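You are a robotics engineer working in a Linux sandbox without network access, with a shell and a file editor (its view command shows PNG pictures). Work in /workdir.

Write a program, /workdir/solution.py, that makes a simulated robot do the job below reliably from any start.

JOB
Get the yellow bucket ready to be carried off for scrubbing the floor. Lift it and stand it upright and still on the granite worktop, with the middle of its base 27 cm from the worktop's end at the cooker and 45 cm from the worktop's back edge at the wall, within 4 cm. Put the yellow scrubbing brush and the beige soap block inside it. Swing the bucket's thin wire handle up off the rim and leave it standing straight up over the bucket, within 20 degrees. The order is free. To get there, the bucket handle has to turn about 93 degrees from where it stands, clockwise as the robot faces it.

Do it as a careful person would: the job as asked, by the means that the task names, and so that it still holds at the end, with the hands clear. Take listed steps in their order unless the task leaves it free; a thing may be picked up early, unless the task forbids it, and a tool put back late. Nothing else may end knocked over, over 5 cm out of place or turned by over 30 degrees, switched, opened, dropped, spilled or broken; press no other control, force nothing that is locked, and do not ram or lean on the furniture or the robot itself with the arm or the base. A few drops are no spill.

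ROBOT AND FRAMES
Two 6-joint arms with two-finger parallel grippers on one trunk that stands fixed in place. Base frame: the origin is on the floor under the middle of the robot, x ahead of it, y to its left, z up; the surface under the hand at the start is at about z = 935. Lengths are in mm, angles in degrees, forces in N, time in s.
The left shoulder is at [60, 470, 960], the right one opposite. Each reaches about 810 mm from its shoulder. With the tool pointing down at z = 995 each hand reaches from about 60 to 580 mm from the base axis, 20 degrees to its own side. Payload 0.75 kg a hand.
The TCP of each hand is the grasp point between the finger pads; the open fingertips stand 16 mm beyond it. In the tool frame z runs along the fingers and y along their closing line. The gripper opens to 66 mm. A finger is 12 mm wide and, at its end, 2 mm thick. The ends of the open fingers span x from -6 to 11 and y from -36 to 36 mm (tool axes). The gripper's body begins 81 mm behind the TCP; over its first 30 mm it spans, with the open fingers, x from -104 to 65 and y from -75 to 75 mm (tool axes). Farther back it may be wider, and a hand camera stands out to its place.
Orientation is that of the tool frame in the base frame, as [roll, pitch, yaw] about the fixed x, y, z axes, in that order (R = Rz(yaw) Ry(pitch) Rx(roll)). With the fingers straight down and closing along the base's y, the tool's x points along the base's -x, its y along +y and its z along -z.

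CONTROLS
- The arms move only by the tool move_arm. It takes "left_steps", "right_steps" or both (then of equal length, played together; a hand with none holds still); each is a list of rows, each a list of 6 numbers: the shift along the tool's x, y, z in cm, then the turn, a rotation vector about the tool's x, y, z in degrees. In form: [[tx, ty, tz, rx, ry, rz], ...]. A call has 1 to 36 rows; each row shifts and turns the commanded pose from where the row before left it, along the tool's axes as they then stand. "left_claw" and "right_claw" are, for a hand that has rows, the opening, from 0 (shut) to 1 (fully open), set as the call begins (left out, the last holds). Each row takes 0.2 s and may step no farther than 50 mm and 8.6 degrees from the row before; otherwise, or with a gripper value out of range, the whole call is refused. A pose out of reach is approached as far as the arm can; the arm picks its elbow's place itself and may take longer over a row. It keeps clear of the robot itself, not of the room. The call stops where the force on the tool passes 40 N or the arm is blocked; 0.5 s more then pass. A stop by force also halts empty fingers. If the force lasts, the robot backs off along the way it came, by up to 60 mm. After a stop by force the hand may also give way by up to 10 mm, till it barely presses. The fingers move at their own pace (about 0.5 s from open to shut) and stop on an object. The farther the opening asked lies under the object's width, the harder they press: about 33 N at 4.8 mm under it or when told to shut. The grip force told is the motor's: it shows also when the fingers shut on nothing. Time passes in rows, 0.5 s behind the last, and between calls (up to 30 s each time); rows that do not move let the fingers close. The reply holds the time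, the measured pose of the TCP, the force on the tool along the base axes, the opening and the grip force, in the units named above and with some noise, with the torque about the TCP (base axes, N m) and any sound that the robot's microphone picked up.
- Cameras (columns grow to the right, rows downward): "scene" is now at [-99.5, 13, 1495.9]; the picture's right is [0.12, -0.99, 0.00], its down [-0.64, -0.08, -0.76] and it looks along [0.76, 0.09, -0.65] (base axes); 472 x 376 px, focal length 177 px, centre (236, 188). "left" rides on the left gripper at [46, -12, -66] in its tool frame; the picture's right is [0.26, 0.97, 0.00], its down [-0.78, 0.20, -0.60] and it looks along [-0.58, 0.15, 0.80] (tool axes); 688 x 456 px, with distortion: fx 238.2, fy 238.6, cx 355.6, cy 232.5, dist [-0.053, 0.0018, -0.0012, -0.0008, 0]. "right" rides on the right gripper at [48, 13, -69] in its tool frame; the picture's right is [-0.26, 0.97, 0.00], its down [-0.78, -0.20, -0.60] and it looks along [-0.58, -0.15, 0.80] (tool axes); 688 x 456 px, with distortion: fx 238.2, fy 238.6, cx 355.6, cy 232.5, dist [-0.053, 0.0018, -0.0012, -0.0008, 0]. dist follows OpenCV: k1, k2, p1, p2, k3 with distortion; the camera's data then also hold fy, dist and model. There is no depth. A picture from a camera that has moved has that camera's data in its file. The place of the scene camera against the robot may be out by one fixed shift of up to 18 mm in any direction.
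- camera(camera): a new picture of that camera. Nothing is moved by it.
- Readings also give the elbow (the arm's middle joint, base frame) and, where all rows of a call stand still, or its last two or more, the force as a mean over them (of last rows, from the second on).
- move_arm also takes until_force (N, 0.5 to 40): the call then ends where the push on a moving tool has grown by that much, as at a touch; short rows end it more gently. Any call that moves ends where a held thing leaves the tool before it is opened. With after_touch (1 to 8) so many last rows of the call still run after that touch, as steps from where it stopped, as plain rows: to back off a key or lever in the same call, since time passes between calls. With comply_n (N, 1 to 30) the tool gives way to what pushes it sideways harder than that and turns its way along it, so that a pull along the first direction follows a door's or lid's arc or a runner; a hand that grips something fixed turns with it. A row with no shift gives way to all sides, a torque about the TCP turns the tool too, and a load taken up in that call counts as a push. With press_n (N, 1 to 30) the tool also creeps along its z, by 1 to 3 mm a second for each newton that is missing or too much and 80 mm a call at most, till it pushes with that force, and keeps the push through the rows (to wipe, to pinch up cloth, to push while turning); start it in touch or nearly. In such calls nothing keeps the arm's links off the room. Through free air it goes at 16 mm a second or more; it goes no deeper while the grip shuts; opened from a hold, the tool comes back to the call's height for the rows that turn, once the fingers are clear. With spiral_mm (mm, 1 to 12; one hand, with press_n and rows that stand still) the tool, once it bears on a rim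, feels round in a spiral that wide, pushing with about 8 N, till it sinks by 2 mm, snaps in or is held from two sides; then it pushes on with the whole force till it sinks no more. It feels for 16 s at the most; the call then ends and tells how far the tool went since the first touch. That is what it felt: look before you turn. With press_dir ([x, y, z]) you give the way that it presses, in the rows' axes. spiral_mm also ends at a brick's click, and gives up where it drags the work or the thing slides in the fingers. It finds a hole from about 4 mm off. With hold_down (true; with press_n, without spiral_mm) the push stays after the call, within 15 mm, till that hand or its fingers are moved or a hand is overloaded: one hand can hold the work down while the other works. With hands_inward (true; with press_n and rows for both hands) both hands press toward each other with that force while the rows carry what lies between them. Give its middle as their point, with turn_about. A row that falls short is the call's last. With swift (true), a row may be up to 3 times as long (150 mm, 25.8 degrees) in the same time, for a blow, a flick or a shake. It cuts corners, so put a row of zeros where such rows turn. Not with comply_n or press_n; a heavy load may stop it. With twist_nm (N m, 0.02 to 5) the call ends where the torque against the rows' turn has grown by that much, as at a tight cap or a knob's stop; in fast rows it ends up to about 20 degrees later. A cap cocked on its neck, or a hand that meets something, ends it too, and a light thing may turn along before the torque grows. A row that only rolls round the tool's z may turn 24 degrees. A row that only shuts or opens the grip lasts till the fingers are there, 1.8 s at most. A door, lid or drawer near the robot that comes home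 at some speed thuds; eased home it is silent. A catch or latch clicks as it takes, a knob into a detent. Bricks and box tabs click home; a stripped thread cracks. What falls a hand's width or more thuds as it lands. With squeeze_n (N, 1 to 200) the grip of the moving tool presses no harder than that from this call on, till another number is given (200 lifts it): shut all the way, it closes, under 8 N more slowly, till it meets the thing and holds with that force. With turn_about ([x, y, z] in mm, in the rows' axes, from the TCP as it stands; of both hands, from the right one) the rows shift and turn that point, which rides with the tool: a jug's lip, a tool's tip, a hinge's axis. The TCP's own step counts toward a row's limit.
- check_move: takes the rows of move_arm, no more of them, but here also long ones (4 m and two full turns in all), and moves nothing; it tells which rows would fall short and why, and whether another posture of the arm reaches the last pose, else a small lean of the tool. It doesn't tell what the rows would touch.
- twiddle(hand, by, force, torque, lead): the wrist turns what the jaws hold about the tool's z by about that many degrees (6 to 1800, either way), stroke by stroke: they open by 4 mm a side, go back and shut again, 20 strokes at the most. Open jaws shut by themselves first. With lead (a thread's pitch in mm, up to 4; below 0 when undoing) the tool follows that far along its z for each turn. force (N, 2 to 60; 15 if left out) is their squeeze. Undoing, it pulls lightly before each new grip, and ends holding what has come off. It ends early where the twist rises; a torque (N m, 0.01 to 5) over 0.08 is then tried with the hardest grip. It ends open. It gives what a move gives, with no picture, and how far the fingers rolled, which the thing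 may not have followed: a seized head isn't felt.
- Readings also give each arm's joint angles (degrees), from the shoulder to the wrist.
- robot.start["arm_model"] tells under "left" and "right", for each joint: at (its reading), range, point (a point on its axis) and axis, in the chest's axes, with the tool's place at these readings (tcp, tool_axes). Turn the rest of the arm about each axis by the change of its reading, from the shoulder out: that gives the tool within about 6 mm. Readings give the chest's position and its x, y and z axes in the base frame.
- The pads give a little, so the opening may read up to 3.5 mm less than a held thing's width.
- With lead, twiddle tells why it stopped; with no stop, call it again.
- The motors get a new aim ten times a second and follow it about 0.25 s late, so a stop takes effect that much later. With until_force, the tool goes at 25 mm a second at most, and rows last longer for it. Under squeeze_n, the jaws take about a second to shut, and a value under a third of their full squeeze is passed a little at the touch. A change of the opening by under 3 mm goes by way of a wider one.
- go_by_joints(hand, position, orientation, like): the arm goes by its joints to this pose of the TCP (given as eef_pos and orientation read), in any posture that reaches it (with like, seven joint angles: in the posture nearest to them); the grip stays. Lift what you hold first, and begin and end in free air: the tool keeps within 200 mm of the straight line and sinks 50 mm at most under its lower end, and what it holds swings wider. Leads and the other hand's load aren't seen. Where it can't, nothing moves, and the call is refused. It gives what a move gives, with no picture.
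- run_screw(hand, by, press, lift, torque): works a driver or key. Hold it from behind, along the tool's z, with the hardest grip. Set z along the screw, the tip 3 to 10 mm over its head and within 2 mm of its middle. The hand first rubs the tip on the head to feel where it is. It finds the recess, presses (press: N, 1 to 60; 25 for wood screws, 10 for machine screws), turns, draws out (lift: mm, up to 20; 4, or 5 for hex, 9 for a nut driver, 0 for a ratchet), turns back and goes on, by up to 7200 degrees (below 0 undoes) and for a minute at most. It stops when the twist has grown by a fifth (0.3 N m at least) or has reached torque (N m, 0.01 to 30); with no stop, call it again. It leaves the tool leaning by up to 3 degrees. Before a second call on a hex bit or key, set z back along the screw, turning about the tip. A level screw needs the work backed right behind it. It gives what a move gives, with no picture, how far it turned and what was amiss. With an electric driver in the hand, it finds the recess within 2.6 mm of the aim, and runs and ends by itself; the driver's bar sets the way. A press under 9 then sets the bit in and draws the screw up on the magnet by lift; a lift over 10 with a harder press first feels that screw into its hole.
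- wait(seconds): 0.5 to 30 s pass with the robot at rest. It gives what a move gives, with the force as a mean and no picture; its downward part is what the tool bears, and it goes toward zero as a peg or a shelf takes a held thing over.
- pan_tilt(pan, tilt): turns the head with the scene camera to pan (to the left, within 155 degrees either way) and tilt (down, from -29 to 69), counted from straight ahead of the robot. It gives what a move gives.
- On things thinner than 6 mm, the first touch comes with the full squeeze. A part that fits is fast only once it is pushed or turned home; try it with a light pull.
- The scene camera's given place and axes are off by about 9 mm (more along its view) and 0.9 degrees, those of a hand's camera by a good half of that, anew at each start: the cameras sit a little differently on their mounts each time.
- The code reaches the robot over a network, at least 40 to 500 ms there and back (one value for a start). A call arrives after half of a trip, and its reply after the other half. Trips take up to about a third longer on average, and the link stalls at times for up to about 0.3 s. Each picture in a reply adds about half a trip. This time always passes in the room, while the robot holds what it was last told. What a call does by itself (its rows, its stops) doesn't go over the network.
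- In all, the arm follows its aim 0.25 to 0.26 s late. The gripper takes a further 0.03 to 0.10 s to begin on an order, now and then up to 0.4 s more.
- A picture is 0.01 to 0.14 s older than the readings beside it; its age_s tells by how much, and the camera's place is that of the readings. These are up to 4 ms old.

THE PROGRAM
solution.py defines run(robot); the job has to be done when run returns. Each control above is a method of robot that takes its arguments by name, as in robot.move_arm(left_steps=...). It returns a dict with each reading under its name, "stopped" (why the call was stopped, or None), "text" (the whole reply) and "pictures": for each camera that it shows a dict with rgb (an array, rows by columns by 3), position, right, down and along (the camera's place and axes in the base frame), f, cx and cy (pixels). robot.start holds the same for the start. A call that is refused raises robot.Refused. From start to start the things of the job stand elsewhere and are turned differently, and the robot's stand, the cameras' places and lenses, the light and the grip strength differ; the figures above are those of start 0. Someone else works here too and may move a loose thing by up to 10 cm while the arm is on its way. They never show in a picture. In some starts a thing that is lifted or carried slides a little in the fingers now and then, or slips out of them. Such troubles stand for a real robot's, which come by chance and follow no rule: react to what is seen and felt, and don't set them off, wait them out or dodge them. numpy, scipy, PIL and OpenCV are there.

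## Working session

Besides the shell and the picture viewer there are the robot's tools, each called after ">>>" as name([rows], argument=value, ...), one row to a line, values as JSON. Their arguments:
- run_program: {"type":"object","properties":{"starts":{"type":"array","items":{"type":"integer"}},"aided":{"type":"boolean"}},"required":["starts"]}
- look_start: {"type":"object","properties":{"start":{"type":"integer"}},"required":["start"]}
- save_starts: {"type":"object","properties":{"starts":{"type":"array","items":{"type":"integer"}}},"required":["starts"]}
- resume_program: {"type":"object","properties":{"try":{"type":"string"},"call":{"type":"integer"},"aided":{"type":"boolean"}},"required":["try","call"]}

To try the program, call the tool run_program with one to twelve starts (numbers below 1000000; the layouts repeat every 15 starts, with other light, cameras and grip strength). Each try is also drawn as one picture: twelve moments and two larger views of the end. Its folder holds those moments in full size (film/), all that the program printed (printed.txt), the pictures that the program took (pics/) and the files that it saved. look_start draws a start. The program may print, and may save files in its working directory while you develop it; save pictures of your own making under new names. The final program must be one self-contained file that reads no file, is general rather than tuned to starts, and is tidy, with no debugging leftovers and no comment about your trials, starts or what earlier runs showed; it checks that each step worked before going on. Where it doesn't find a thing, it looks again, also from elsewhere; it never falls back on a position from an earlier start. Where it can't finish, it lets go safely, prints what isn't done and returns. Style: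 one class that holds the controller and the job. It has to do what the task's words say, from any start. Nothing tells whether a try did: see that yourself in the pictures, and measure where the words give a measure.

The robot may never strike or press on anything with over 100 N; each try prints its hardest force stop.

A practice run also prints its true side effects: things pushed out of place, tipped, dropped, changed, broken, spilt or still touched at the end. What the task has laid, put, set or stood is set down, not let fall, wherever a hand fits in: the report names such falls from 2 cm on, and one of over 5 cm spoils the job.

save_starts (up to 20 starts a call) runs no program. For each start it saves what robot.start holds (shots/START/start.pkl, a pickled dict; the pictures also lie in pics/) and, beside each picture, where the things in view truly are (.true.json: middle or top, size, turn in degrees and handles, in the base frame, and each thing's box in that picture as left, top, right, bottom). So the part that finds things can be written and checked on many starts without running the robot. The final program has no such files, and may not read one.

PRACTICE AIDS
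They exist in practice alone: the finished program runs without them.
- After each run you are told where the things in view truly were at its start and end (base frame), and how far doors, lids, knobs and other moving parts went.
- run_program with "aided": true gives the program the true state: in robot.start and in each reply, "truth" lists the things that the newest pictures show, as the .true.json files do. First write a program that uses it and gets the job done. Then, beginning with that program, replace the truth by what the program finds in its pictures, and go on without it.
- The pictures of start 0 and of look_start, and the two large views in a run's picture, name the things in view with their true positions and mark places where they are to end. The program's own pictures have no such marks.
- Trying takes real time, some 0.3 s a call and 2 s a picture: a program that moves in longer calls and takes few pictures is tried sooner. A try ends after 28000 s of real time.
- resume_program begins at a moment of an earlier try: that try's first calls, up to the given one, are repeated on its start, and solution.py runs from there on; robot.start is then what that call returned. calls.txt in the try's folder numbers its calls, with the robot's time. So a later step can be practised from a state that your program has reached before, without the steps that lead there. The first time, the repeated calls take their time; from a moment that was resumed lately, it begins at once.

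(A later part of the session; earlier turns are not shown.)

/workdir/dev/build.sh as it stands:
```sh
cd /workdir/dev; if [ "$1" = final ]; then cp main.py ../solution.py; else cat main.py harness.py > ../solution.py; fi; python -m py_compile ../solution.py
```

```bash
cd /workdir/dev && sed -n 420,893p main.py
```

```text
def handle_votes(view, x):
    """For each azimuth of AROUND, how well a handle resting there explains what shows against the bucket's wall."""
    heights = np.arange(152.0, 201.0, 1.5)
    points = np.array(as_seen(view, [ring(114.0, z, len(AROUND)) for z in heights], np.r_[x[:3], 0.0, x[4:]]))
    pixels = project(view, points)
    pale = sample(view.blue, pixels)
    wall = np.median(pale[heights < 172], axis=0)
    above = pale[heights > 174] - wall
    sight = view.eye - points[-1]
    facing = (ring(1.0, 0.0, len(AROUND)) * sight).sum(1) / np.linalg.norm(sight[:, :2], axis=1)
    seen = (facing > 0.55) & (sample(view.free, pixels).min(0) > 0.9) & (wall < 0.55)
    wire, grip = seen * all_of((above.max(0) - 0.07) / 0.05), seen * all_of((above.sum(0) - 5.5) / 1.5)
    off = np.abs(wrap(AROUND[:, None] - AROUND))
    return (off < 91.0) @ wire + (off < 14.0) @ grip


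class BucketJob:
    def __init__(self, robot):
        self.robot = robot
        self.reading = robot.start
        self.home = {hand: self.pose(hand) for hand in SHOULDER}
        self.meant, self.told = dict(self.home), dict(self.home)
        self.sense = {hand: np.zeros(6) for hand in SHOULDER}
        self.trim = {hand: np.zeros(6) for hand in SHOULDER}
        self.tilt = {hand: np.zeros(2) for hand in SHOULDER}
        self.mount = {hand: SimpleNamespace(x=np.zeros(3), quality=0.0) for hand in SHOULDER}
        self.granite = {}
        self.load = []

        self.bucket = SimpleNamespace(name="bucket", parts=bucket_parts(), score=yellow_score, x=None)
        self.soap = SimpleNamespace(name="soap", parts=block_parts(85.0, 55.0, 38.0), score=beige_score, x=None, period=180.0,
                                    feet=np.zeros((0, 3)), grasp=31.0, width=55.0, sideways=0.8)
        self.brush = SimpleNamespace(name="brush", parts=brush_parts(), score=yellow_score, x=None, period=360.0,
                                     feet=bristle_ends(), grasp=76.0, width=27.0, sideways=0.15)
        self.outside = [self.soap, self.brush]
        self.votes = np.zeros(len(AROUND))
        self.handle_up = False
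        self.front = self.goal = None

    # Moving the arms

    def pose(self, hand):
        axes = Rotation.from_euler("xyz", self.reading[hand + "_orientation"], degrees=True).as_matrix()
        return np.array(self.reading[hand + "_eef_pos"], float), axes

    def opening(self, hand):
        return self.reading[hand + "_gripper_width"]

    def lead(self, hand, pose, q):
        """The pose to command so that the soft, sticking joints come to rest at the given one."""
        reach = apart(backed(pose, 100.0)[0], SHOULDER[hand]) / 500.0 - 0.8
        sag = np.array([0.0, 0.8 + 2.1 * reach, -0.05 - 1.1 * reach, 0.0, 0.23, 0.0])
        friction = np.array([0.14, 0.92 + 0.7 * reach, 0.48, 0.12, 0.23, 0.2])
        return pose_for(hand, q - sag + friction * self.sense[hand] + self.trim[hand])

    def play(self, hand, aims, opening=None, **options):
        """Sends commanded poses as rows."""
        rows, (p, r) = [], self.told[hand]
        for p1, r1 in between(self.told[hand], aims, 48.0, 8.3):
            rows.append([float(v) for v in (*(r.T @ (p1 - p) / 10.0), *turn_of(r.T @ r1))])
            p, r = p1, r1
        if opening is not None:
            options[hand + "_claw"] = float(min(opening / FULLY_OPEN, 1.0))
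        self.told[hand] = (p, r)
        for first in range(0, len(rows), 36):
            self.reading = self.robot.move_arm(**{hand + "_steps": rows[first:first + 36]}, **options)
            if self.reading["stopped"]:
                self.meant[hand] = self.told[hand] = self.pose(hand)
                self.trim[hand][:] = 0.0
                raise Trouble(self.reading["stopped"])

    def move(self, hand, *way, step=30.0, turn=7.0, within=None, **options):
        """Goes through the poses in straight lines; with within, settles that near the last one."""
        poses = between(self.meant[hand], way, step, turn)
        if ease(hand, *poses) < min(ease(hand, self.meant[hand]) - 2.0, -6.0):
            raise Trouble(f"the {hand} hand cannot reach there")
        aims, extreme = [], joints_for(hand, *self.meant[hand])
        for pose in poses:
            q = joints_for(hand, *pose)
            change = wrap(q - extreme)
            moved = (np.abs(change) > 0.15) | (change * self.sense[hand] > 0)
            self.sense[hand][moved] = np.sign(change[moved])
            extreme = np.where(moved, q, extreme)
            aims.append(self.lead(hand, pose, q))
        self.meant[hand] = way[-1]
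        self.play(hand, aims, **options)
        if within:
            self.settle(hand, within)

    def settle(self, hand, within):
        pose = self.meant[hand]
        goal = joints_for(hand, *pose)
        for _ in range(3):
            now = joints_for(hand, *self.pose(hand))
            if now is None or not within < np.linalg.norm(self.pose(hand)[0] - pose[0]) < 15.0:
                return
            short = wrap(goal - now)
            off = np.abs(short) > np.array([0.06, 0.08, 0.12, 0.3, 0.25, 0.6])
            self.sense[hand][off] = np.sign(short[off])
            self.trim[hand] = np.clip(self.trim[hand] + 0.8 * short * off, -2.0, 2.0)
            self.play(hand, [self.lead(hand, pose, goal)] * 2)

    def grip(self, hand, opening, **options):
        self.play(hand, [self.told[hand]] * 4, opening, **options)
        return self.opening(hand)

    def clearance(self, hand, poses, points, ignore=None):
        """How far the forearm and the points, given in tool axes, keep from the worktop and the things on it."""
        cloud = np.vstack([arm_points(hand, pose, points) for pose in poses])
        height = cloud[:, 2] - TABLE
        gaps = [height]
        for thing in self.outside:
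            if thing is not ignore and thing.x is not None:
                size = np.abs(np.vstack(thing.parts)).max(0)
                gaps.append((np.abs((cloud - at_height(thing.x, TABLE)) @ rot_z(thing.x[3])) - size).max(1))
        if self.bucket is not ignore and self.bucket.x is not None:
            radius = np.linalg.norm(cloud[:, :2] - self.bucket.x[:2], axis=1)
            top = PIVOT + HANDLE_RADIUS + GRIP_RADIUS if self.handle_up else RIM
            gaps.append(np.maximum(radius - np.minimum(81.0 + 0.19 * height, 122.0), cloud[:, 2] - top))
        return np.min(gaps)

    def travel(self, hand, pose, opening=None, **options):
        """Goes to a pose by the joints, directly if that keeps clear of things, else by a way round."""
        if ease(hand, pose) < -6.0:
            raise Trouble(f"the {hand} hand cannot reach there")
        start, end = joints_for(hand, *self.meant[hand]), joints_for(hand, *pose)
        points = np.vstack([hand_points(FULLY_OPEN), *self.load])
        high, drawn_in = (5.0, 45.0, 0.0, 85.0), (-35.0, 115.0, 0.0, 80.0)
        routes = [[]] + [[np.r_[q[0], posture, q[5]] for q in ends]
                         for posture in (high, drawn_in) for ends in ([start], [end], [start, end])]

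        def poses_on(route):
            stops = [start, *route, end]
            return [pose_for(hand, a + (b - a) * share) for a, b in zip(stops, stops[1:])
                    for share in np.linspace(0, 1, 2 + int(np.max(np.abs(b - a) / [3.5, 3.5, 4, 6, 6, 7])))[1:]]

        enough = min(30.0, self.clearance(hand, [self.meant[hand], pose], points) - 3.0)
        best = max(routes, key=lambda route: min(self.clearance(hand, poses_on(route), points), enough))
        self.trim[hand][:] = 0.0
        self.move(hand, *poses_on(best), step=45.0, turn=8.0, opening=opening, **options)

    def back_off(self, hand, distance):
        """Draws the hand back along its fingers, as far as it can up to the distance."""
        for back in np.arange(distance, 0.0, -10.0):
            if ease(hand, backed(self.meant[hand], back)) > -4.0:
                return self.move(hand, backed(self.meant[hand], back), step=20.0)

    def go_home(self):
        for hand, pose in self.home.items():
            if np.linalg.norm(self.meant[hand][0] - pose[0]) > 5.0:
                self.travel(hand, pose)

    def levelled(self, hand, pose):
        """The pose to be read when the hand truly has the given one, by the tilt that its camera has shown."""
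        return pose[0], rot_vector([*-self.tilt[hand], 0.0]) @ pose[1]

    # Looking

    def look(self, camera, picture=None):
        view = view_of(picture or self.robot.camera(camera=camera)["pictures"][camera])
        samples = granite_samples(view)
        if len(samples) > max(len(self.granite.get(camera, [])), 250):
            self.granite[camera] = samples
        tint(view, np.median(self.granite.get(camera, self.granite["scene"]), axis=0))
        if camera in SHOULDER:
            self.allow_for_hand(camera, view)
        return view

    def allow_for_hand(self, hand, view):
        """Finds the camera's true place on the hand from the fingers, and masks them and what they hold."""
        view.tcp, axes = self.pose(hand)
        opening = self.opening(hand)

        def on_hand(parts):
            return [part @ axes.T + view.tcp for part in parts]

        if self.mount[hand].quality < 0.55 and opening > 45.0 and not self.load:
            fit = fit_outline(view, finger_score(view), lambda x: on_hand([part - x for part in finger_parts(opening)]),
                              np.zeros(3), [6, 4, 6], (40, 24, 14, 8, 4))
            if fit.quality > max(self.mount[hand].quality, 0.35):
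                self.mount[hand] = fit
        view.eye = view.eye + axes @ self.mount[hand].x
        dark = (view.light < 0.3) | (view.blue > 1.1) & (view.light < 0.8)
        fingers = cv2.dilate(covered(view, on_hand(finger_parts(opening, whole=True)), 12) & dark, np.ones((9, 9)))
        view.free = 1.0 - (fingers | covered(view, on_hand(self.load), 20)).astype(np.float32)

    def fit(self, view, thing, guesses):
        """The best fit of a thing's outline to a picture, starting from each guess, or None."""
        by_hand = view.focal[0] > 200
        score = thing.score(view) * view.free
        if thing is not self.bucket:
            score *= 1 - covered(view, as_seen(view, self.bucket.parts, self.bucket.x), 2)
        turn = 5.0 if thing is self.bucket else 20.0
        spread, reaches = ([30, 30, 6, turn, 3, 3], (40, 20, 10, 5, 3)) if by_hand else ([30, 30, 1, turn, 0.01, 0.01], (5, 3, 2))
        fits = [fit_outline(view, score, lambda x: as_seen(view, thing.parts, x), guess, spread, reaches) for guess in guesses]
        best = max(fits, key=lambda fit: fit.quality, default=None)
        return best if best is not None and best.quality > 0.5 else None

    def search(self, view, thing, low=(290.0, -300.0), high=(800.0, 650.0)):
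        if thing is self.bucket:
            yaws, count, score = np.array([self.handle_side()[0]]), 1, thing.score(view) * view.free
        else:
            yaws, count = np.arange(0.0, thing.period, 20.0), 4
            score = thing.score(view) * view.free * (1 - covered(view, as_seen(view, self.bucket.parts, self.bucket.x), 2))
        return likely_places(view, score, thing.parts, yaws, low, high, count)

    def handle_side(self):
        """The azimuth at which the handle rests, and how far that may be off."""
        weights = np.exp((self.votes - self.votes.max()) / 1.5)
        side = azimuth_of(weights @ ring(1.0, 0.0, len(AROUND)))
        return side, math.sqrt(weights @ wrap(AROUND - side) ** 2 / weights.sum())

    def note_handle(self, view):
        if not self.handle_up:
            self.votes = 0.8 * self.votes + handle_votes(view, self.bucket.x)
            self.bucket.x[3] = self.handle_side()[0]

    def survey(self):
        """Finds the bucket, the worktop's edges and the things outside the bucket in a picture from the head."""
        view = self.look("scene")
        found = self.fit(view, self.bucket, self.search(view, self.bucket))
        if found is None:
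            raise Trouble("the bucket is not to be seen")
        self.bucket.x = found.x
        self.note_handle(view)
        view.free *= 1 - covered(view, as_seen(view, self.bucket.parts, found.x), 2)
        front = granite_edge(view, 0, np.arange(520.0, 150.0, -2.0), np.arange(0.0, 520.0, 8.0), TABLE - WORKTOP_THICKNESS)
        back = granite_edge(view, 0, np.arange(700.0, 1100.0, 2.0), np.arange(250.0, 520.0, 8.0))
        if front is None or back is None:
            raise Trouble("the worktop's edges are not to be seen")
        end = granite_edge(view, 1, np.arange(0.0, -400.0, -2.0), np.arange(front + 30.0, front + 500.0, 8.0))
        if end is None:
            raise Trouble("the worktop's end is not to be seen")
        self.front = 0.9 * front + 0.1 * (back - WORKTOP_DEPTH)
        self.goal = np.array([self.front + WORKTOP_DEPTH - FROM_BACK, end - 3.0 + FROM_END])
        self.surveyed = found.x[:2].copy()
        for thing in self.outside:
            found = self.fit(view, thing, self.search(view, thing, (self.front + 10.0, end)))
            thing.x = found and found.x

    def look_closer(self, hand, thing):
        """Refits a thing from the hand's camera. Returns how far it is from where it was thought to be."""
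        view, before = self.look(hand), thing.x
        guess = np.r_[before[:2], TABLE, before[3], self.tilt[hand]]
        guesses = [guess] + [guess + [0, 0, 0, 180, 0, 0]] * (thing is self.brush)
        found = self.fit(view, thing, guesses)
        if found is None or found.quality < 0.75:
            found = self.fit(view, thing, guesses + self.search(view, thing, before[:2] - 130.0, before[:2] + 130.0))
        if found is None:
            raise Trouble(f"the {thing.name} is not where it was")
        thing.x, self.tilt[hand] = found.x, found.x[4:]
        if thing is self.bucket:
            self.note_handle(view)
            return apart(before, found.x)
        return apart(before, found.x) + 0.5 * abs(wrap(before[3] - found.x[3], 180.0))

    def close_in(self, hand, thing, aim, stops, opening):
        """Nears the pose that aim gives along the fingers, correcting it by a look at each stop."""
        self.travel(hand, backed(self.levelled(hand, aim()), stops[0]), opening)
        if self.look_closer(hand, thing) > 55.0:
            raise Trouble(f"the {thing.name} has been moved")
        for last, stop in zip(stops, stops[1:]):
            pose = self.levelled(hand, aim())
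            self.move(hand, backed(pose, last), backed(pose, stop), step=15.0, within=2.0)
            if self.look_closer(hand, thing) > 15.0:
                raise Trouble(f"the {thing.name} has been moved")

    # Bringing the bucket within reach

    def unfitness(self, spot):
        """How badly a spot suits the loading: too far for the left arm, or too near the things to be picked."""
        near = sum(max(215.0 - apart(spot, thing.x), 0.0) ** 2 for thing in self.outside if thing.x is not None)
        return max(apart(spot, SHOULDER["left"]) - 490.0, 0.0) ** 2 / 900.0 + near / 400.0

    def loading_spot(self):
        spots = [np.array([self.front + x, y]) for x in (100.0, 120.0, 140.0) for y in self.goal[1] + np.arange(-60.0, 200.0, 5.0)]
        return min(spots, key=lambda spot: self.unfitness(spot) + apart(spot, SHOULDER["right"]) / 200.0)

    @staticmethod
    def handle_astray(spot, side):
        return abs(wrap(side - azimuth_of(SHOULDER["left"][:2] - spot[:2])))

    def plan_rim_carry(self, spot):
        """The hand, the grasp and the turn that bring the bucket to a spot with the handle best for the left hand."""
        centre, (handle, doubt) = self.bucket.x, self.handle_side()
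        body = hand_points(50.0)
        body = body[body[:, 2] < -70.0]
        plans = []
        for hand, side, lean, flip in itertools.product(SHOULDER, range(0, 360, 10), range(-70, 71, 10), (-1, 1)):
            free = abs(wrap(side - handle)) - 105.0 - 1.5 * doubt
            start = rim_pose(centre, side, lean, flip)
            poses = [raised(start, 40.0), backed(start, 110.0), start]
            if free < 0.0 or ease(hand, *poses) < 3.0 or self.clearance(hand, poses, body) < 0.0:
                continue
            for turn in range(-130, 131, 10):
                half, end = rim_pose((centre[:2] + spot) / 2, side + turn / 2, lean, flip), rim_pose(spot, side + turn, lean, flip)
                margin = ease(hand, raised(end, 40.0), backed(end, 70.0), raised(half, 40.0), end, *poses)
                if margin > 3.0:
                    cost = max(self.handle_astray(spot, handle + turn) - 15.0, 0.0) / 4.0 + abs(turn) / 40.0
                    cost += (abs(lean) / 35.0) ** 2 - min(margin, 12.0) / 3.0 - min(free, 15.0) / 7.0
                    plans.append((cost + (abs(wrap(side - handle)) > 160.0), hand, side, lean, flip, turn))
        if not plans:
            raise Trouble("no hand can take the bucket by its rim")
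        return min(plans)[1:]

    def carry_by_rim(self, spot):
        hand, side, lean, flip, turn = self.plan_rim_carry(spot)
        try:
            self.close_in(hand, self.bucket, lambda: rim_pose(self.bucket.x, side, lean, flip), (110.0, 60.0), 50.0)
            if abs(wrap(side - self.handle_side()[0])) < 102.0:
                raise Trouble("the handle lies where the rim was to be taken")
            centre = self.bucket.x[:2]
            spot = spot + np.clip(centre - self.surveyed, -15.0, 15.0)
            way = [self.levelled(hand, rim_pose(centre + (spot - centre) * share, side + turn * share, lean, flip))
                   for share in np.linspace(0.0, 1.0, 9)]
            self.move(hand, backed(way[0], 60.0), way[0], step=15.0, within=3.0)
            if self.grip(hand, 0.0) < 2.0:
                raise Trouble("the fingers missed the rim")
            try:
                self.move(hand, raised(way[0], 40.0), step=10.0)
                self.move(hand, *[raised(pose, 40.0) for pose in way], step=15.0, turn=4.0)
                self.votes = np.roll(self.votes, round(turn / 3.0))
                self.bucket.x[:2] = spot
            finally:
                self.move(hand, (at_height(self.meant[hand][0], way[0][0][2]), self.meant[hand][1]), step=6.0)
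        finally:
            self.grip(hand, 50.0)
            self.back_off(hand, 80.0)

    # Loading the bucket

    @staticmethod
    def grasp_pose(thing, heading, lean, sideways):
        heading += wrap(thing.x[3] - heading, 180.0)
        axes = tool(heading, lean, sideways)
        return thing.x[:3] + UP * thing.grasp - way_to(heading) * 8.0 * math.sin(math.radians(lean)), axes

    def plan_pick(self, thing):
        points, plans = hand_points(FULLY_OPEN), []
        for style in itertools.product(thing.x[3] + np.array([0.0, 180.0]), range(0, 46, 5), range(-40, 41, 5)):
            pose = self.grasp_pose(thing, *style)
            poses = [backed(pose, 80.0), raised(pose, 50.0), pose]
            margin = ease("left", *poses)
            if margin > 2.0:
                gap = self.clearance("left", poses, points[points[:, 2] < 0.0], ignore=thing)
                cost = abs(style[1] - 15.0) * 0.2 + abs(style[2]) * thing.sideways - min(margin, 10.0) * 0.6 - min(gap, 20.0) * 0.5
                plans += [(cost, *style)] * int(gap > 0.0)
        if not plans:
            raise Trouble(f"the hand cannot get at the {thing.name}")
        return min(plans)[1:]

    def pick(self, thing):
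        style = self.plan_pick(thing)
        try:
            self.close_in("left", thing, lambda: self.grasp_pose(thing, *style), (80.0, 35.0, 0.0), FULLY_OPEN)
            if abs(self.grip("left", 0.0) - thing.width + 2.0) > 7.0:
                raise Trouble(f"the fingers missed the {thing.name}")
        except Trouble:
            self.grip("left", FULLY_OPEN)
            self.back_off("left", 80.0)
            raise
        p, axes = self.grasp_pose(thing, *style)
        self.load = [(part @ rot_z(thing.x[3]).T + thing.x[:3] - p) @ axes for part in thing.parts + [thing.feet] if len(part)]
        thing.x = None
        self.move("left", raised(self.meant["left"], 50.0), step=15.0)
        return style

    def plan_way_in(self, thing, lean, sideways):
        """Poses from over the rim down to where the held thing rests on the floor or on what is there already."""
        centre = self.bucket.x
        ahead = azimuth_of(centre[:2] - SHOULDER["left"][:2])
        held, points = np.vstack(self.load), hand_points(min(thing.width + 15.0, FULLY_OPEN))
        bottom = FLOOR + 38.0 * (self.soap not in self.outside)

        def best_pose(height, tips, rolls):
            options = []
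            for tip, roll in itertools.product(tips, rolls):
                axes = tool(ahead, lean + tip, sideways * roll)
                turned = held @ axes.T
                middle = np.r_[(turned.min(0) + turned.max(0))[:2] / 2, turned[:, 2].min()]
                for forward, left in itertools.product(range(-24, 25, 4), (-8, 0, 8)):
                    pose = at_height(centre, height) - middle + rot_z(ahead) @ [forward, left, 0.0], axes
                    margin = ease("left", pose)
                    if margin > 2.0:
                        room = gap_in_bucket(centre, arm_points("left", pose, points)), gap_in_bucket(centre, turned + pose[0])
                        cost = abs(tip) * 0.15 + (1.0 - roll) * abs(sideways) * 0.1 + math.hypot(forward, left) * 0.03
                        options.append((cost - min(room[0], 16.0) - min(room[1], 14.0) * 1.5 - min(margin, 8.0), roll, pose))
            if not options:
                raise Trouble("the hand cannot reach into the bucket")
            return min(options, key=lambda option: option[0])[1:]

        roll, last = best_pose(bottom, range(-20, 16, 5), (1.0, 0.5, 0.0))
        heights = np.linspace(RIM + 25.0, bottom, 7)[:-1]
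        return [best_pose(height, range(-20, 51, 5), (roll,))[1] for height in heights] + [last]

    def stow(self, thing):
        _, lean, sideways = self.pick(thing)
        top = self.plan_way_in(thing, lean, sideways)[0]
        self.travel("left", (top[0] - 50.0 * unit(at_height(top[0] - SHOULDER["left"], 0.0)), top[1]))
        self.look_closer("left", self.bucket)
        way = [self.levelled("left", pose) for pose in self.plan_way_in(thing, lean, sideways)]
        self.move("left", *way[:2], step=15.0, turn=4.0, within=4.0)
        self.move("left", *way[2:], step=10.0, turn=4.0)
        self.grip("left", thing.width + 15.0)
        self.load = []
        self.outside.remove(thing)
        self.move("left", *way[-2::-1], step=20.0, turn=5.0)

    # The handle

    def raise_handle(self):
        def pose_at(angle, lean, depth, below):
            return hook_pose(self.bucket.x, self.bucket.x[3], angle, lean, flip, depth, below)

        def arc():
            return [pose_at(angle, 50.0 + max(60.0 - angle, 0.0) / 4.0, 11.0 + min(93.0 - angle, 40.0) / 8.0, on_pad)
                    for angle in np.linspace(HANDLE_AT_REST, 0.0, 13)]

        on_pad = FULLY_OPEN / 2 - GRIP_RADIUS
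        flip = 1
        flip = max((1, -1), key=lambda flip: ease("left", hook_pose(self.bucket.x, self.bucket.x[3], 93.0, 50.0, flip, 0, 0)))
        self.close_in("left", self.bucket, lambda: pose_at(HANDLE_AT_REST, 50.0, 0.0, on_pad - 13.0), (90.0, 40.0), FULLY_OPEN)
        under = self.levelled("left", pose_at(HANDLE_AT_REST, 50.0, 0.0, on_pad - 13.0))
        self.move("left", backed(under, 40.0), under, step=10.0, within=2.0)
        self.look("left")
        way = [self.levelled("left", pose) for pose in arc()]
        self.move("left", *way[:5], step=5.0)
        self.look("left")
        self.move("left", raised(way[4], -15.0), step=5.0)
        self.robot.wait(seconds=2)
        self.move("left", *way[4:], step=7.0, within=3.0)
        self.look("left")
        self.handle_up = True
        hold = self.levelled("left", pose_at(0.0, 75.0, 18.0, 0.0))
        self.move("left", hold, step=6.0, within=2.0)
        self.look("left")
        self.grip("left", 0.0)
        self.move("left", raised(hold, 40.0), step=7.0)
        self.look("scene")
        shift = np.r_[self.goal - self.surveyed, 0.0]
        there = hold[0] + shift, rot_z(wrap(azimuth_of(hold[0] + shift - SHOULDER["left"]) - azimuth_of(hold[1][:, 2]))) @ hold[1]
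        self.move("left", raised(there, 40.0), step=10.0, turn=4.0)
        self.move("left", there, step=5.0)
        self.grip("left", 50.0)
        self.look("left")
        self.back_off("left", 90.0)
        self.look("left")

    # The job

    def work(self):
        self.look("scene", self.robot.start["pictures"]["scene"])
        self.look("left", self.robot.start["pictures"]["left"])
        for _ in range(10):
            try:
                self.go_home()
                self.survey()
                if self.handle_up:
                    return
                spot = self.loading_spot()
                centre = self.bucket.x
                if self.unfitness(centre) > self.unfitness(spot) + 4.0 or self.handle_astray(centre, centre[3]) > 45.0:
                    self.carry_by_rim(spot)
                elif self.outside:
                    self.stow(self.outside[0])
                else:
                    self.raise_handle()
            except Trouble as trouble:
                print(trouble)


def run(robot):
    BucketJob(robot).work()
```

View /workdir/start0/pics/000_scene.png

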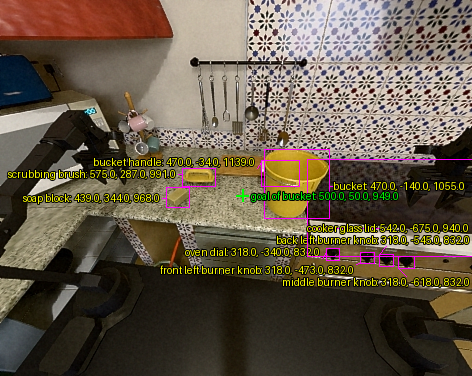

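```bash
cd /workdir/dev && bash build.sh && cat p1.py | head -60
```

```text
exec(open('main.py').read())
import pickle,time,json
np.set_printoptions(precision=0, suppress=True, linewidth=200)
class Fake:
    def __init__(s,i): s.start=pickle.load(open(f'../shots/{i}/start.pkl','rb'))
    def camera(s,camera): return s.start
for i in range(15):
    j=BucketJob(Fake(i)); j.look('scene'); j.look('left'); j.survey(); spot=j.loading_spot()
    out=f"{i} mount {j.mount['left'].x} q{j.mount['left'].quality:.2f} goal {j.goal} H {np.array(j.handle_side())} spot {spot} d {apart(spot,SHOULDER['left']):.0f} u{j.unfitness(spot):.1f}"
    for k in range(3):
        t=time.time()
        try: pl=j.plan_rim_carry(spot)
        except Trouble as e: out+=str(e); break
        j.votes=np.roll(j.votes,round(pl[-1]/3)); j.bucket.x[:2]=spot; a=j.handle_astray(spot,j.handle_side()[0]); out+=f" | {pl} {a:.0f} {time.time()-t:.1f}s"
        if a<45: break
    print(out); out='     '
    for th in (j.soap,j.brush):
        try:
            t=time.time(); st=j.plan_pick(th); p,axes=j.grasp_pose(th,*st)
            j.load=[(part @ rot_z(th.x[3]).T + th.x[:3] - p) @ axes for part in th.parts + [th.feet] if len(part)]
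            way=j.plan_way_in(th,*st[1:]); P=between(way[0],way,5,3); pts=hand_points(min(th.width+15,66))
            out+=f"{th.name} {np.array(st)} hand {min(gap_in_bucket(spot,arm_points('left',q,pts)) for q in P):.0f} held {min(gap_in_bucket(spot,np.vstack(j.load)@q[1].T+q[0]) for q in P):.0f} ease {ease('left',*P):.0f} leans {np.array([math.degrees(math.acos(-q[1][2,2])) for q in way])} z {way[-1][0][2]:.0f} {time.time()-t:.1f}s | "
        except Trouble as e: out+=str(e)
        j.outside.remove(th)
    print(out)
```

>>> run_program(starts=[0], aided=true)

```text
start 0: the program ran to its end; ended at 112 s after 74 calls; force stops 0; side effects: none; picture: runs/008_start0/film.png
truly, at the start (base frame, mm): bucket middle [470.0, -140.0, 1055.0], turned 180.0 degrees; far worktop top [510.0, 170.0, 949.0], turned -90.0 degrees; scrubbing brush middle [575.0, 287.0, 991.0], turned 91.0 degrees; soap block middle [439.0, 344.0, 968.0], turned -25.0 degrees; bucket handle middle [470.0, -34.0, 1139.0], turned to 93.0 degrees (shut 93.0, open -93.0); front left burner knob middle [318.0, -473.0, 832.0], turned to 0.0 degrees (shut 0.0, open 180.0); back left burner knob middle [318.0, -545.0, 832.0], turned to 0.0 degrees (shut 0.0, open 180.0); oven dial middle [318.0, -340.0, 832.0], turned to 0.0 degrees (shut 0.0, open 240.0); middle burner knob middle [318.0, -618.0, 832.0], turned to 0.0 degrees (shut 0.0, open 180.0); cooker glass lid middle [542.0, -675.0, 940.0], turned to -0.0 degrees (shut 0.0, open 90.0); oven light button middle [323.0, -750.0, 850.0], slid to -0.0 (shut 0.0, open 3.0)
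truly, at the end (base frame, mm): bucket middle [441.0, 106.0, 1055.0], turned -135.0 degrees; scrubbing brush middle [575.0, 287.0, 991.0], turned 91.0 degrees; soap block middle [440.0, 344.0, 968.0], turned -26.0 degrees; bucket handle middle [366.0, 181.0, 1139.0], turned to 93.0 degrees (shut 93.0, open -93.0); front left burner knob middle [318.0, -473.0, 832.0], turned to 0.0 degrees (shut 0.0, open 180.0); back left burner knob middle [318.0, -545.0, 832.0], turned to 0.0 degrees (shut 0.0, open 180.0); oven dial middle [318.0, -340.0, 832.0], turned to 0.0 degrees (shut 0.0, open 240.0); middle burner knob middle [318.0, -618.0, 832.0], turned to 0.0 degrees (shut 0.0, open 180.0); cooker glass lid middle [542.0, -675.0, 940.0], turned to -0.0 degrees (shut 0.0, open 90.0); oven light button middle [323.0, -750.0, 850.0], slid to -0.0 (shut 0.0, open 3.0)
truly, parts that move: bucket handle turns from 93 (shut) to -93 (open) degrees: 93 at the start, 93 to 93 on the way, 93 at the end; front left burner knob turns from 0 (shut) to 180 (open) degrees: 0 at the start, 0 to 0 on the way, 0 at the end; back left burner knob turns from 0 (shut) to 180 (open) degrees: 0 at the start, 0 to 0 on the way, 0 at the end; oven dial turns from 0 (shut) to 240 (open) degrees: 0 at the start, 0 to 0 on the way, 0 at the end; middle burner knob turns from 0 (shut) to 180 (open) degrees: 0 at the start, 0 to 0 on the way, 0 at the end; cooker glass lid turns from 0 (shut) to 90 (open) degrees: -0 at the start, -0 to -0 on the way, -0 at the end; oven light button slides from 0 (shut) to 3 (open) mm: -0 at the start, -0 to -0 on the way, -0 at the end
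stopped in row 4 (left hand): the held thing left the tool; the commanded pose is now the measured one
the soap is not where it was
the soap is not where it was
the soap is not where it was
the soap is not where it was
the soap is not where it was
the soap is not where it was
the soap is not where it was
the soap is not where it was
 B[441,106,1055]y-135t0 S[440,344,968]y-26t0 R[575,287,991]y91t0 H93
```

```bash
cd /workdir/runs/008_start0 && cut -c1-230 trace.txt | head -90; ls pics | head -50
```

```text
#0 survey []
#1 fit bucket scene q0.91 err=[-9.  7. -1.] yaw 153 tilt [-0. -0.]
#1 fit soap scene q0.95 err=[ -6. -10.  -0.] yaw 3 tilt [ 0. -0.]
#1 fit brush scene q0.63 err=[-19. -11.  -0.] yaw -3 tilt [ 0. -0.]
#1 goal [487.  57.] bucket [ 461. -133.] handle [88.  8.] mounts [(array([  7.,  -2., -14.]), np.float64(0.66)), (array([0., 0., 0.]), 0.0)]
#1 carry_by_rim [array([422., 117.])]
#1 plan_rim_carry -> ('right', 240, 60, -1, 50)
#2   r33 p=[ 321. -176. 1196.] e=[-3.  4. -2.] w=50.0  B[470,-140,1055]y180t0 S[439,344,968]y-25t0 R[575,287,991]y91t0 H93
#3 fit bucket hand q0.92 err=[-17.  11.  -3.] yaw -1 tilt [-0. -1.]
#4   r5 p=[ 353. -194. 1172.] e=[-2.  2. -3.] w=50.0  B[470,-140,1055]y180t0 S[439,344,968]y-25t0 R[575,287,991]y91t0 H93
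#5   r2 p=[ 355. -196. 1176.] e=[ 0. -1.  1.] w=50.0  B[470,-140,1055]y180t0 S[439,344,968]y-25t0 R[575,287,991]y91t0 H93
#6 fit bucket hand q0.94 err=[-21.  13.  -3.] yaw -3 tilt [-1. -1.]
#7   r5 p=[ 396. -216. 1150.] e=[-2.  0.  6.] w=50.0  B[474,-141,1055]y-179t0 S[439,344,968]y-25t0 R[575,287,991]y91t0 H93
#8   r2 p=[ 398. -217. 1148.] e=[ 0. -0.  4.] w=49.8  B[475,-141,1053]y-179t0 S[439,344,968]y-25t0 R[575,287,991]y91t0 H93
#9   r2 p=[ 397. -217. 1148.] e=[-0. -0.  4.] w=50.0  B[475,-141,1054]y-179t0 S[439,344,968]y-25t0 R[575,287,991]y91t0 H93
#10   r2 p=[ 397. -217. 1146.] e=[-0. -1.  2.] w=50.4  B[475,-141,1053]y-179t0 S[439,344,968]y-25t0 R[575,287,991]y91t0 H93
#11   r4 p=[ 395. -219. 1148.] e=[-2. -3.  4.] w=7.8  B[467,-126,1065]y-163t8 S[439,344,968]y-25t0 R[575,287,991]y91t0 H93
#12   r4 p=[ 400. -216. 1174.] e=[  2.  -0. -10.] w=6.1  B[461,-145,1068]y-165t10 S[439,344,968]y-25t0 R[575,287,991]y91t0 H93
#13   r22 p=[ 449.   20. 1176.] e=[ 4. -5. -8.] w=6.1  B[434,112,1067]y-115t9 S[439,344,968]y-25t0 R[575,287,991]y91t0 H93
#14   r7 p=[ 449.   14. 1158.] e=[  4. -11.  14.] w=6.3  B[431,120,1063]y-115t6 S[439,344,968]y-25t0 R[575,287,991]y91t0 H93
#15   r4 p=[ 449.   14. 1158.] e=[  4. -12.  14.] w=50.4  B[438,126,1055]y-121t0 S[439,344,968]y-25t0 R[575,287,991]y91t0 H93
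#16   r5 p=[ 386.   -4. 1172.] e=[  4.  -1. -13.] w=50.4  B[441,106,1055]y-135t0 S[439,344,968]y-25t0 R[575,287,991]y91t0 H93
#17   r28 p=[ 303. -468. 1160.] e=[3. 2. 1.] w=50.4  B[441,106,1055]y-135t0 S[439,344,968]y-25t0 R[575,287,991]y91t0 H93
#17 survey []
#18 fit bucket scene q0.87 err=[-7. -0. -1.] yaw 6 tilt [ 0. -0.]
#18 fit soap scene q0.96 err=[-6. -9. -0.] yaw 5 tilt [ 0. -0.]
#18 fit brush scene q0.64 err=[ 11. -16.  -0.] yaw -136 tilt [-0. -0.]
#18 goal [487.  59.] bucket [434. 106.] handle [136.   6.] mounts [(array([  7.,  -2., -14.]), np.float64(0.66)), (array([ 4., -2., -2.]), np.float64(0.64))]
#18 stow ['soap']
#18 plan_pick -> (np.float64(339.53804288879644), 15, 0)
#19   l7 p=[ 413.  343. 1057.] e=[1. 1. 0.] w=65.9  B[441,106,1055]y-135t0 S[439,344,968]y-25t0 R[575,287,991]y91t0 H93
#20 fit soap hand q0.97 err=[ 5. -1. -3.] yaw -4 tilt [-1.  1.]
#21   l5 p=[ 432.  349. 1012.] e=[-1.  1.  1.] w=65.9  B[441,106,1055]y-135t0 S[439,344,968]y-25t0 R[575,287,991]y91t0 H93
#22 fit soap hand q0.96 err=[ 4. -2. -2.] yaw -4 tilt [-2.  1.]
#23   l4 p=[440. 344. 978.] e=[-1.  1.  1.] w=65.9  B[441,106,1055]y-135t0 S[439,344,968]y-25t0 R[575,287,991]y91t0 H93
#24 fit soap hand q0.85 err=[ 4. -1. -2.] yaw -4 tilt [-2.  1.]
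#25   l4 p=[440. 344. 977.] e=[-1.  1. -1.] w=51.9  B[441,106,1055]y-135t0 S[439,345,968]y-25t0 R[575,287,991]y91t0 H93
#26   l4 p=[ 442.  344. 1029.] e=[1. 0. 2.] w=0.0 stopped in row 4 (left hand): the held thing left the tool; the commanded pose is now the  B[441,106,1055]y-135t0 S[440,344,968]y-26t0 R[575,287,991]y91t0 H93
#26 TROUBLE in stow: stopped in row 4 (left hand): the held thing left the tool; the commanded pose is now the measured one
#27   l7 p=[ 303.  470. 1159.] e=[ 2. -1.  1.] w=0.0  B[441,106,1055]y-135t0 S[440,344,968]y-26t0 R[575,287,991]y91t0 H93
#27 survey []
#28 fit bucket scene q0.88 err=[-7. -0. -1.] yaw -1 tilt [ 0. -0.]
#28 fit soap scene q0.95 err=[-5. -9. -0.] yaw 4 tilt [ 0. -0.]
#28 fit brush scene q0.79 err=[-40. -21.   0.] yaw 153 tilt [-0.  0.]
#28 goal [487.  59.] bucket [434. 106.] handle [134.   4.] mounts [(array([  7.,  -2., -14.]), np.float64(0.66)), (array([ 4., -2., -2.]), np.float64(0.64))]
#28 stow ['soap']
#28 plan_pick -> (np.float64(338.0296305394774), 15, 0)
#29   l7 p=[ 413.  342. 1061.] e=[1. 2. 4.] w=65.7  B[441,106,1055]y-135t0 S[440,344,968]y-26t0 R[575,287,991]y91t0 H93
#30 fit soap none
#30 fit soap none
#31   l4 p=[ 414.  342. 1060.] e=[2. 2. 3.] w=65.7  B[441,106,1055]y-135t0 S[440,344,968]y-26t0 R[575,287,991]y91t0 H93
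#32   l5 p=[ 392.  344. 1138.] e=[-0. -1.  3.] w=65.7  B[441,106,1055]y-135t0 S[440,344,968]y-26t0 R[575,287,991]y91t0 H93
#32 TROUBLE in stow: the soap is not where it was
#33   l7 p=[ 299.  470. 1160.] e=[-1. -1.  2.] w=65.7  B[441,106,1055]y-135t0 S[440,344,968]y-26t0 R[575,287,991]y91t0 H93
#33 survey []
#34 fit bucket scene q0.87 err=[-7. -0. -1.] yaw -0 tilt [ 0. -0.]
#34 fit soap scene q0.95 err=[-6. -9. -0.] yaw 3 tilt [ 0. -0.]
#34 fit brush scene q0.64 err=[-31. -14.   0.] yaw -15 tilt [-0.  0.]
#34 goal [487.  59.] bucket [434. 106.] handle [133.   4.] mounts [(array([  7.,  -2., -14.]), np.float64(0.66)), (array([ 4., -2., -2.]), np.float64(0.64))]
#34 stow ['soap']
#34 plan_pick -> (np.float64(337.1841264260312), 15, 0)
#35   l7 p=[ 411.  342. 1061.] e=[-1.  1.  4.] w=65.7  B[441,106,1055]y-135t0 S[440,344,968]y-26t0 R[575,287,991]y91t0 H93
#36 fit soap none
#36 fit soap none
#37   l4 p=[ 412.  340. 1060.] e=[-0. -1.  3.] w=65.7  B[441,106,1055]y-135t0 S[440,344,968]y-26t0 R[575,287,991]y91t0 H93
#38   l4 p=[ 390.  346. 1138.] e=[-1. -0.  4.] w=65.7  B[441,106,1055]y-135t0 S[440,344,968]y-26t0 R[575,287,991]y91t0 H93
#38 TROUBLE in stow: the soap is not where it was
#39   l7 p=[ 302.  470. 1160.] e=[1. 0. 2.] w=65.7  B[441,106,1055]y-135t0 S[440,344,968]y-26t0 R[575,287,991]y91t0 H93
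#39 survey []
#40 fit bucket scene q0.87 err=[-7. -0. -1.] yaw -1 tilt [ 0. -0.]
#40 fit soap scene q0.95 err=[-5. -9. -0.] yaw 4 tilt [ 0. -0.]
#40 fit brush scene q0.69 err=[-30. -14.   0.] yaw -14 tilt [-0.  0.]
#40 goal [487.  59.] bucket [434. 106.] handle [133.   3.] mounts [(array([  7.,  -2., -14.]), np.float64(0.66)), (array([ 4., -2., -2.]), np.float64(0.64))]
#40 stow ['soap']
#40 plan_pick -> (np.float64(338.4782950835947), 15, 0)
#41   l7 p=[ 412.  339. 1060.] e=[ 0. -1.  3.] w=65.7  B[441,106,1055]y-135t0 S[440,344,968]y-26t0 R[575,287,991]y91t0 H93
#42 fit soap none
#42 fit soap none
#43   l4 p=[ 413.  338. 1059.] e=[ 1. -2.  2.] w=65.7  B[441,106,1055]y-135t0 S[440,344,968]y-26t0 R[575,287,991]y91t0 H93
#44   l4 p=[ 391.  346. 1136.] e=[-0.  1.  2.] w=65.7  B[441,106,1055]y-135t0 S[440,344,968]y-26t0 R[575,287,991]y91t0 H93
#44 TROUBLE in stow: the soap is not where it was
#45   l7 p=[ 299.  471. 1159.] e=[-2.  1.  1.] w=65.7  B[441,106,1055]y-135t0 S[440,344,968]y-26t0 R[575,287,991]y91t0 H93
#45 survey []
#46 fit bucket scene q0.87 err=[-7. -0. -1.] yaw -2 tilt [ 0. -0.]
#46 fit soap scene q0.96 err=[-6. -9. -0.] yaw 2 tilt [ 0. -0.]
#46 fit brush scene q0.67 err=[-30. -14.   0.] yaw -14 tilt [-0.  0.]
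#46 goal [487.  59.] bucket [434. 106.] handle [133.   3.] mounts [(array([  7.,  -2., -14.]), np.float64(0.66)), (array([ 4., -2., -2.]), np.float64(0.64))]
#46 stow ['soap']
#46 plan_pick -> (np.float64(336.3978585302104), 15, 0)
#47   l7 p=[ 412.  341. 1060.] e=[-1. -0.  3.] w=65.7  B[441,106,1055]y-135t0 S[440,344,968]y-26t0 R[575,287,991]y91t0 H93
000_left.json
000_left.png
000_right.json
000_right.png
000_scene.json
000_scene.png
001_scene.json
001_scene.png
004_right.json
004_right.png
007_right.json
007_right.png
024_scene.json
024_scene.png
026_left.json
026_left.png
028_left.json
028_left.png
031_left.json
031_left.png
036_scene.json
036_scene.png
038_left.json
038_left.png
043_scene.json
043_scene.png
045_left.json
045_left.png
050_scene.json
050_scene.png
052_left.json
052_left.png
057_scene.json
057_scene.png
059_left.json
059_left.png
064_scene.json
064_scene.png
066_left.json
066_left.png
071_scene.json
071_scene.png
073_left.json
073_left.png
078_scene.json
078_scene.png
080_left.json
080_left.png
085_scene.json
085_scene.png
```

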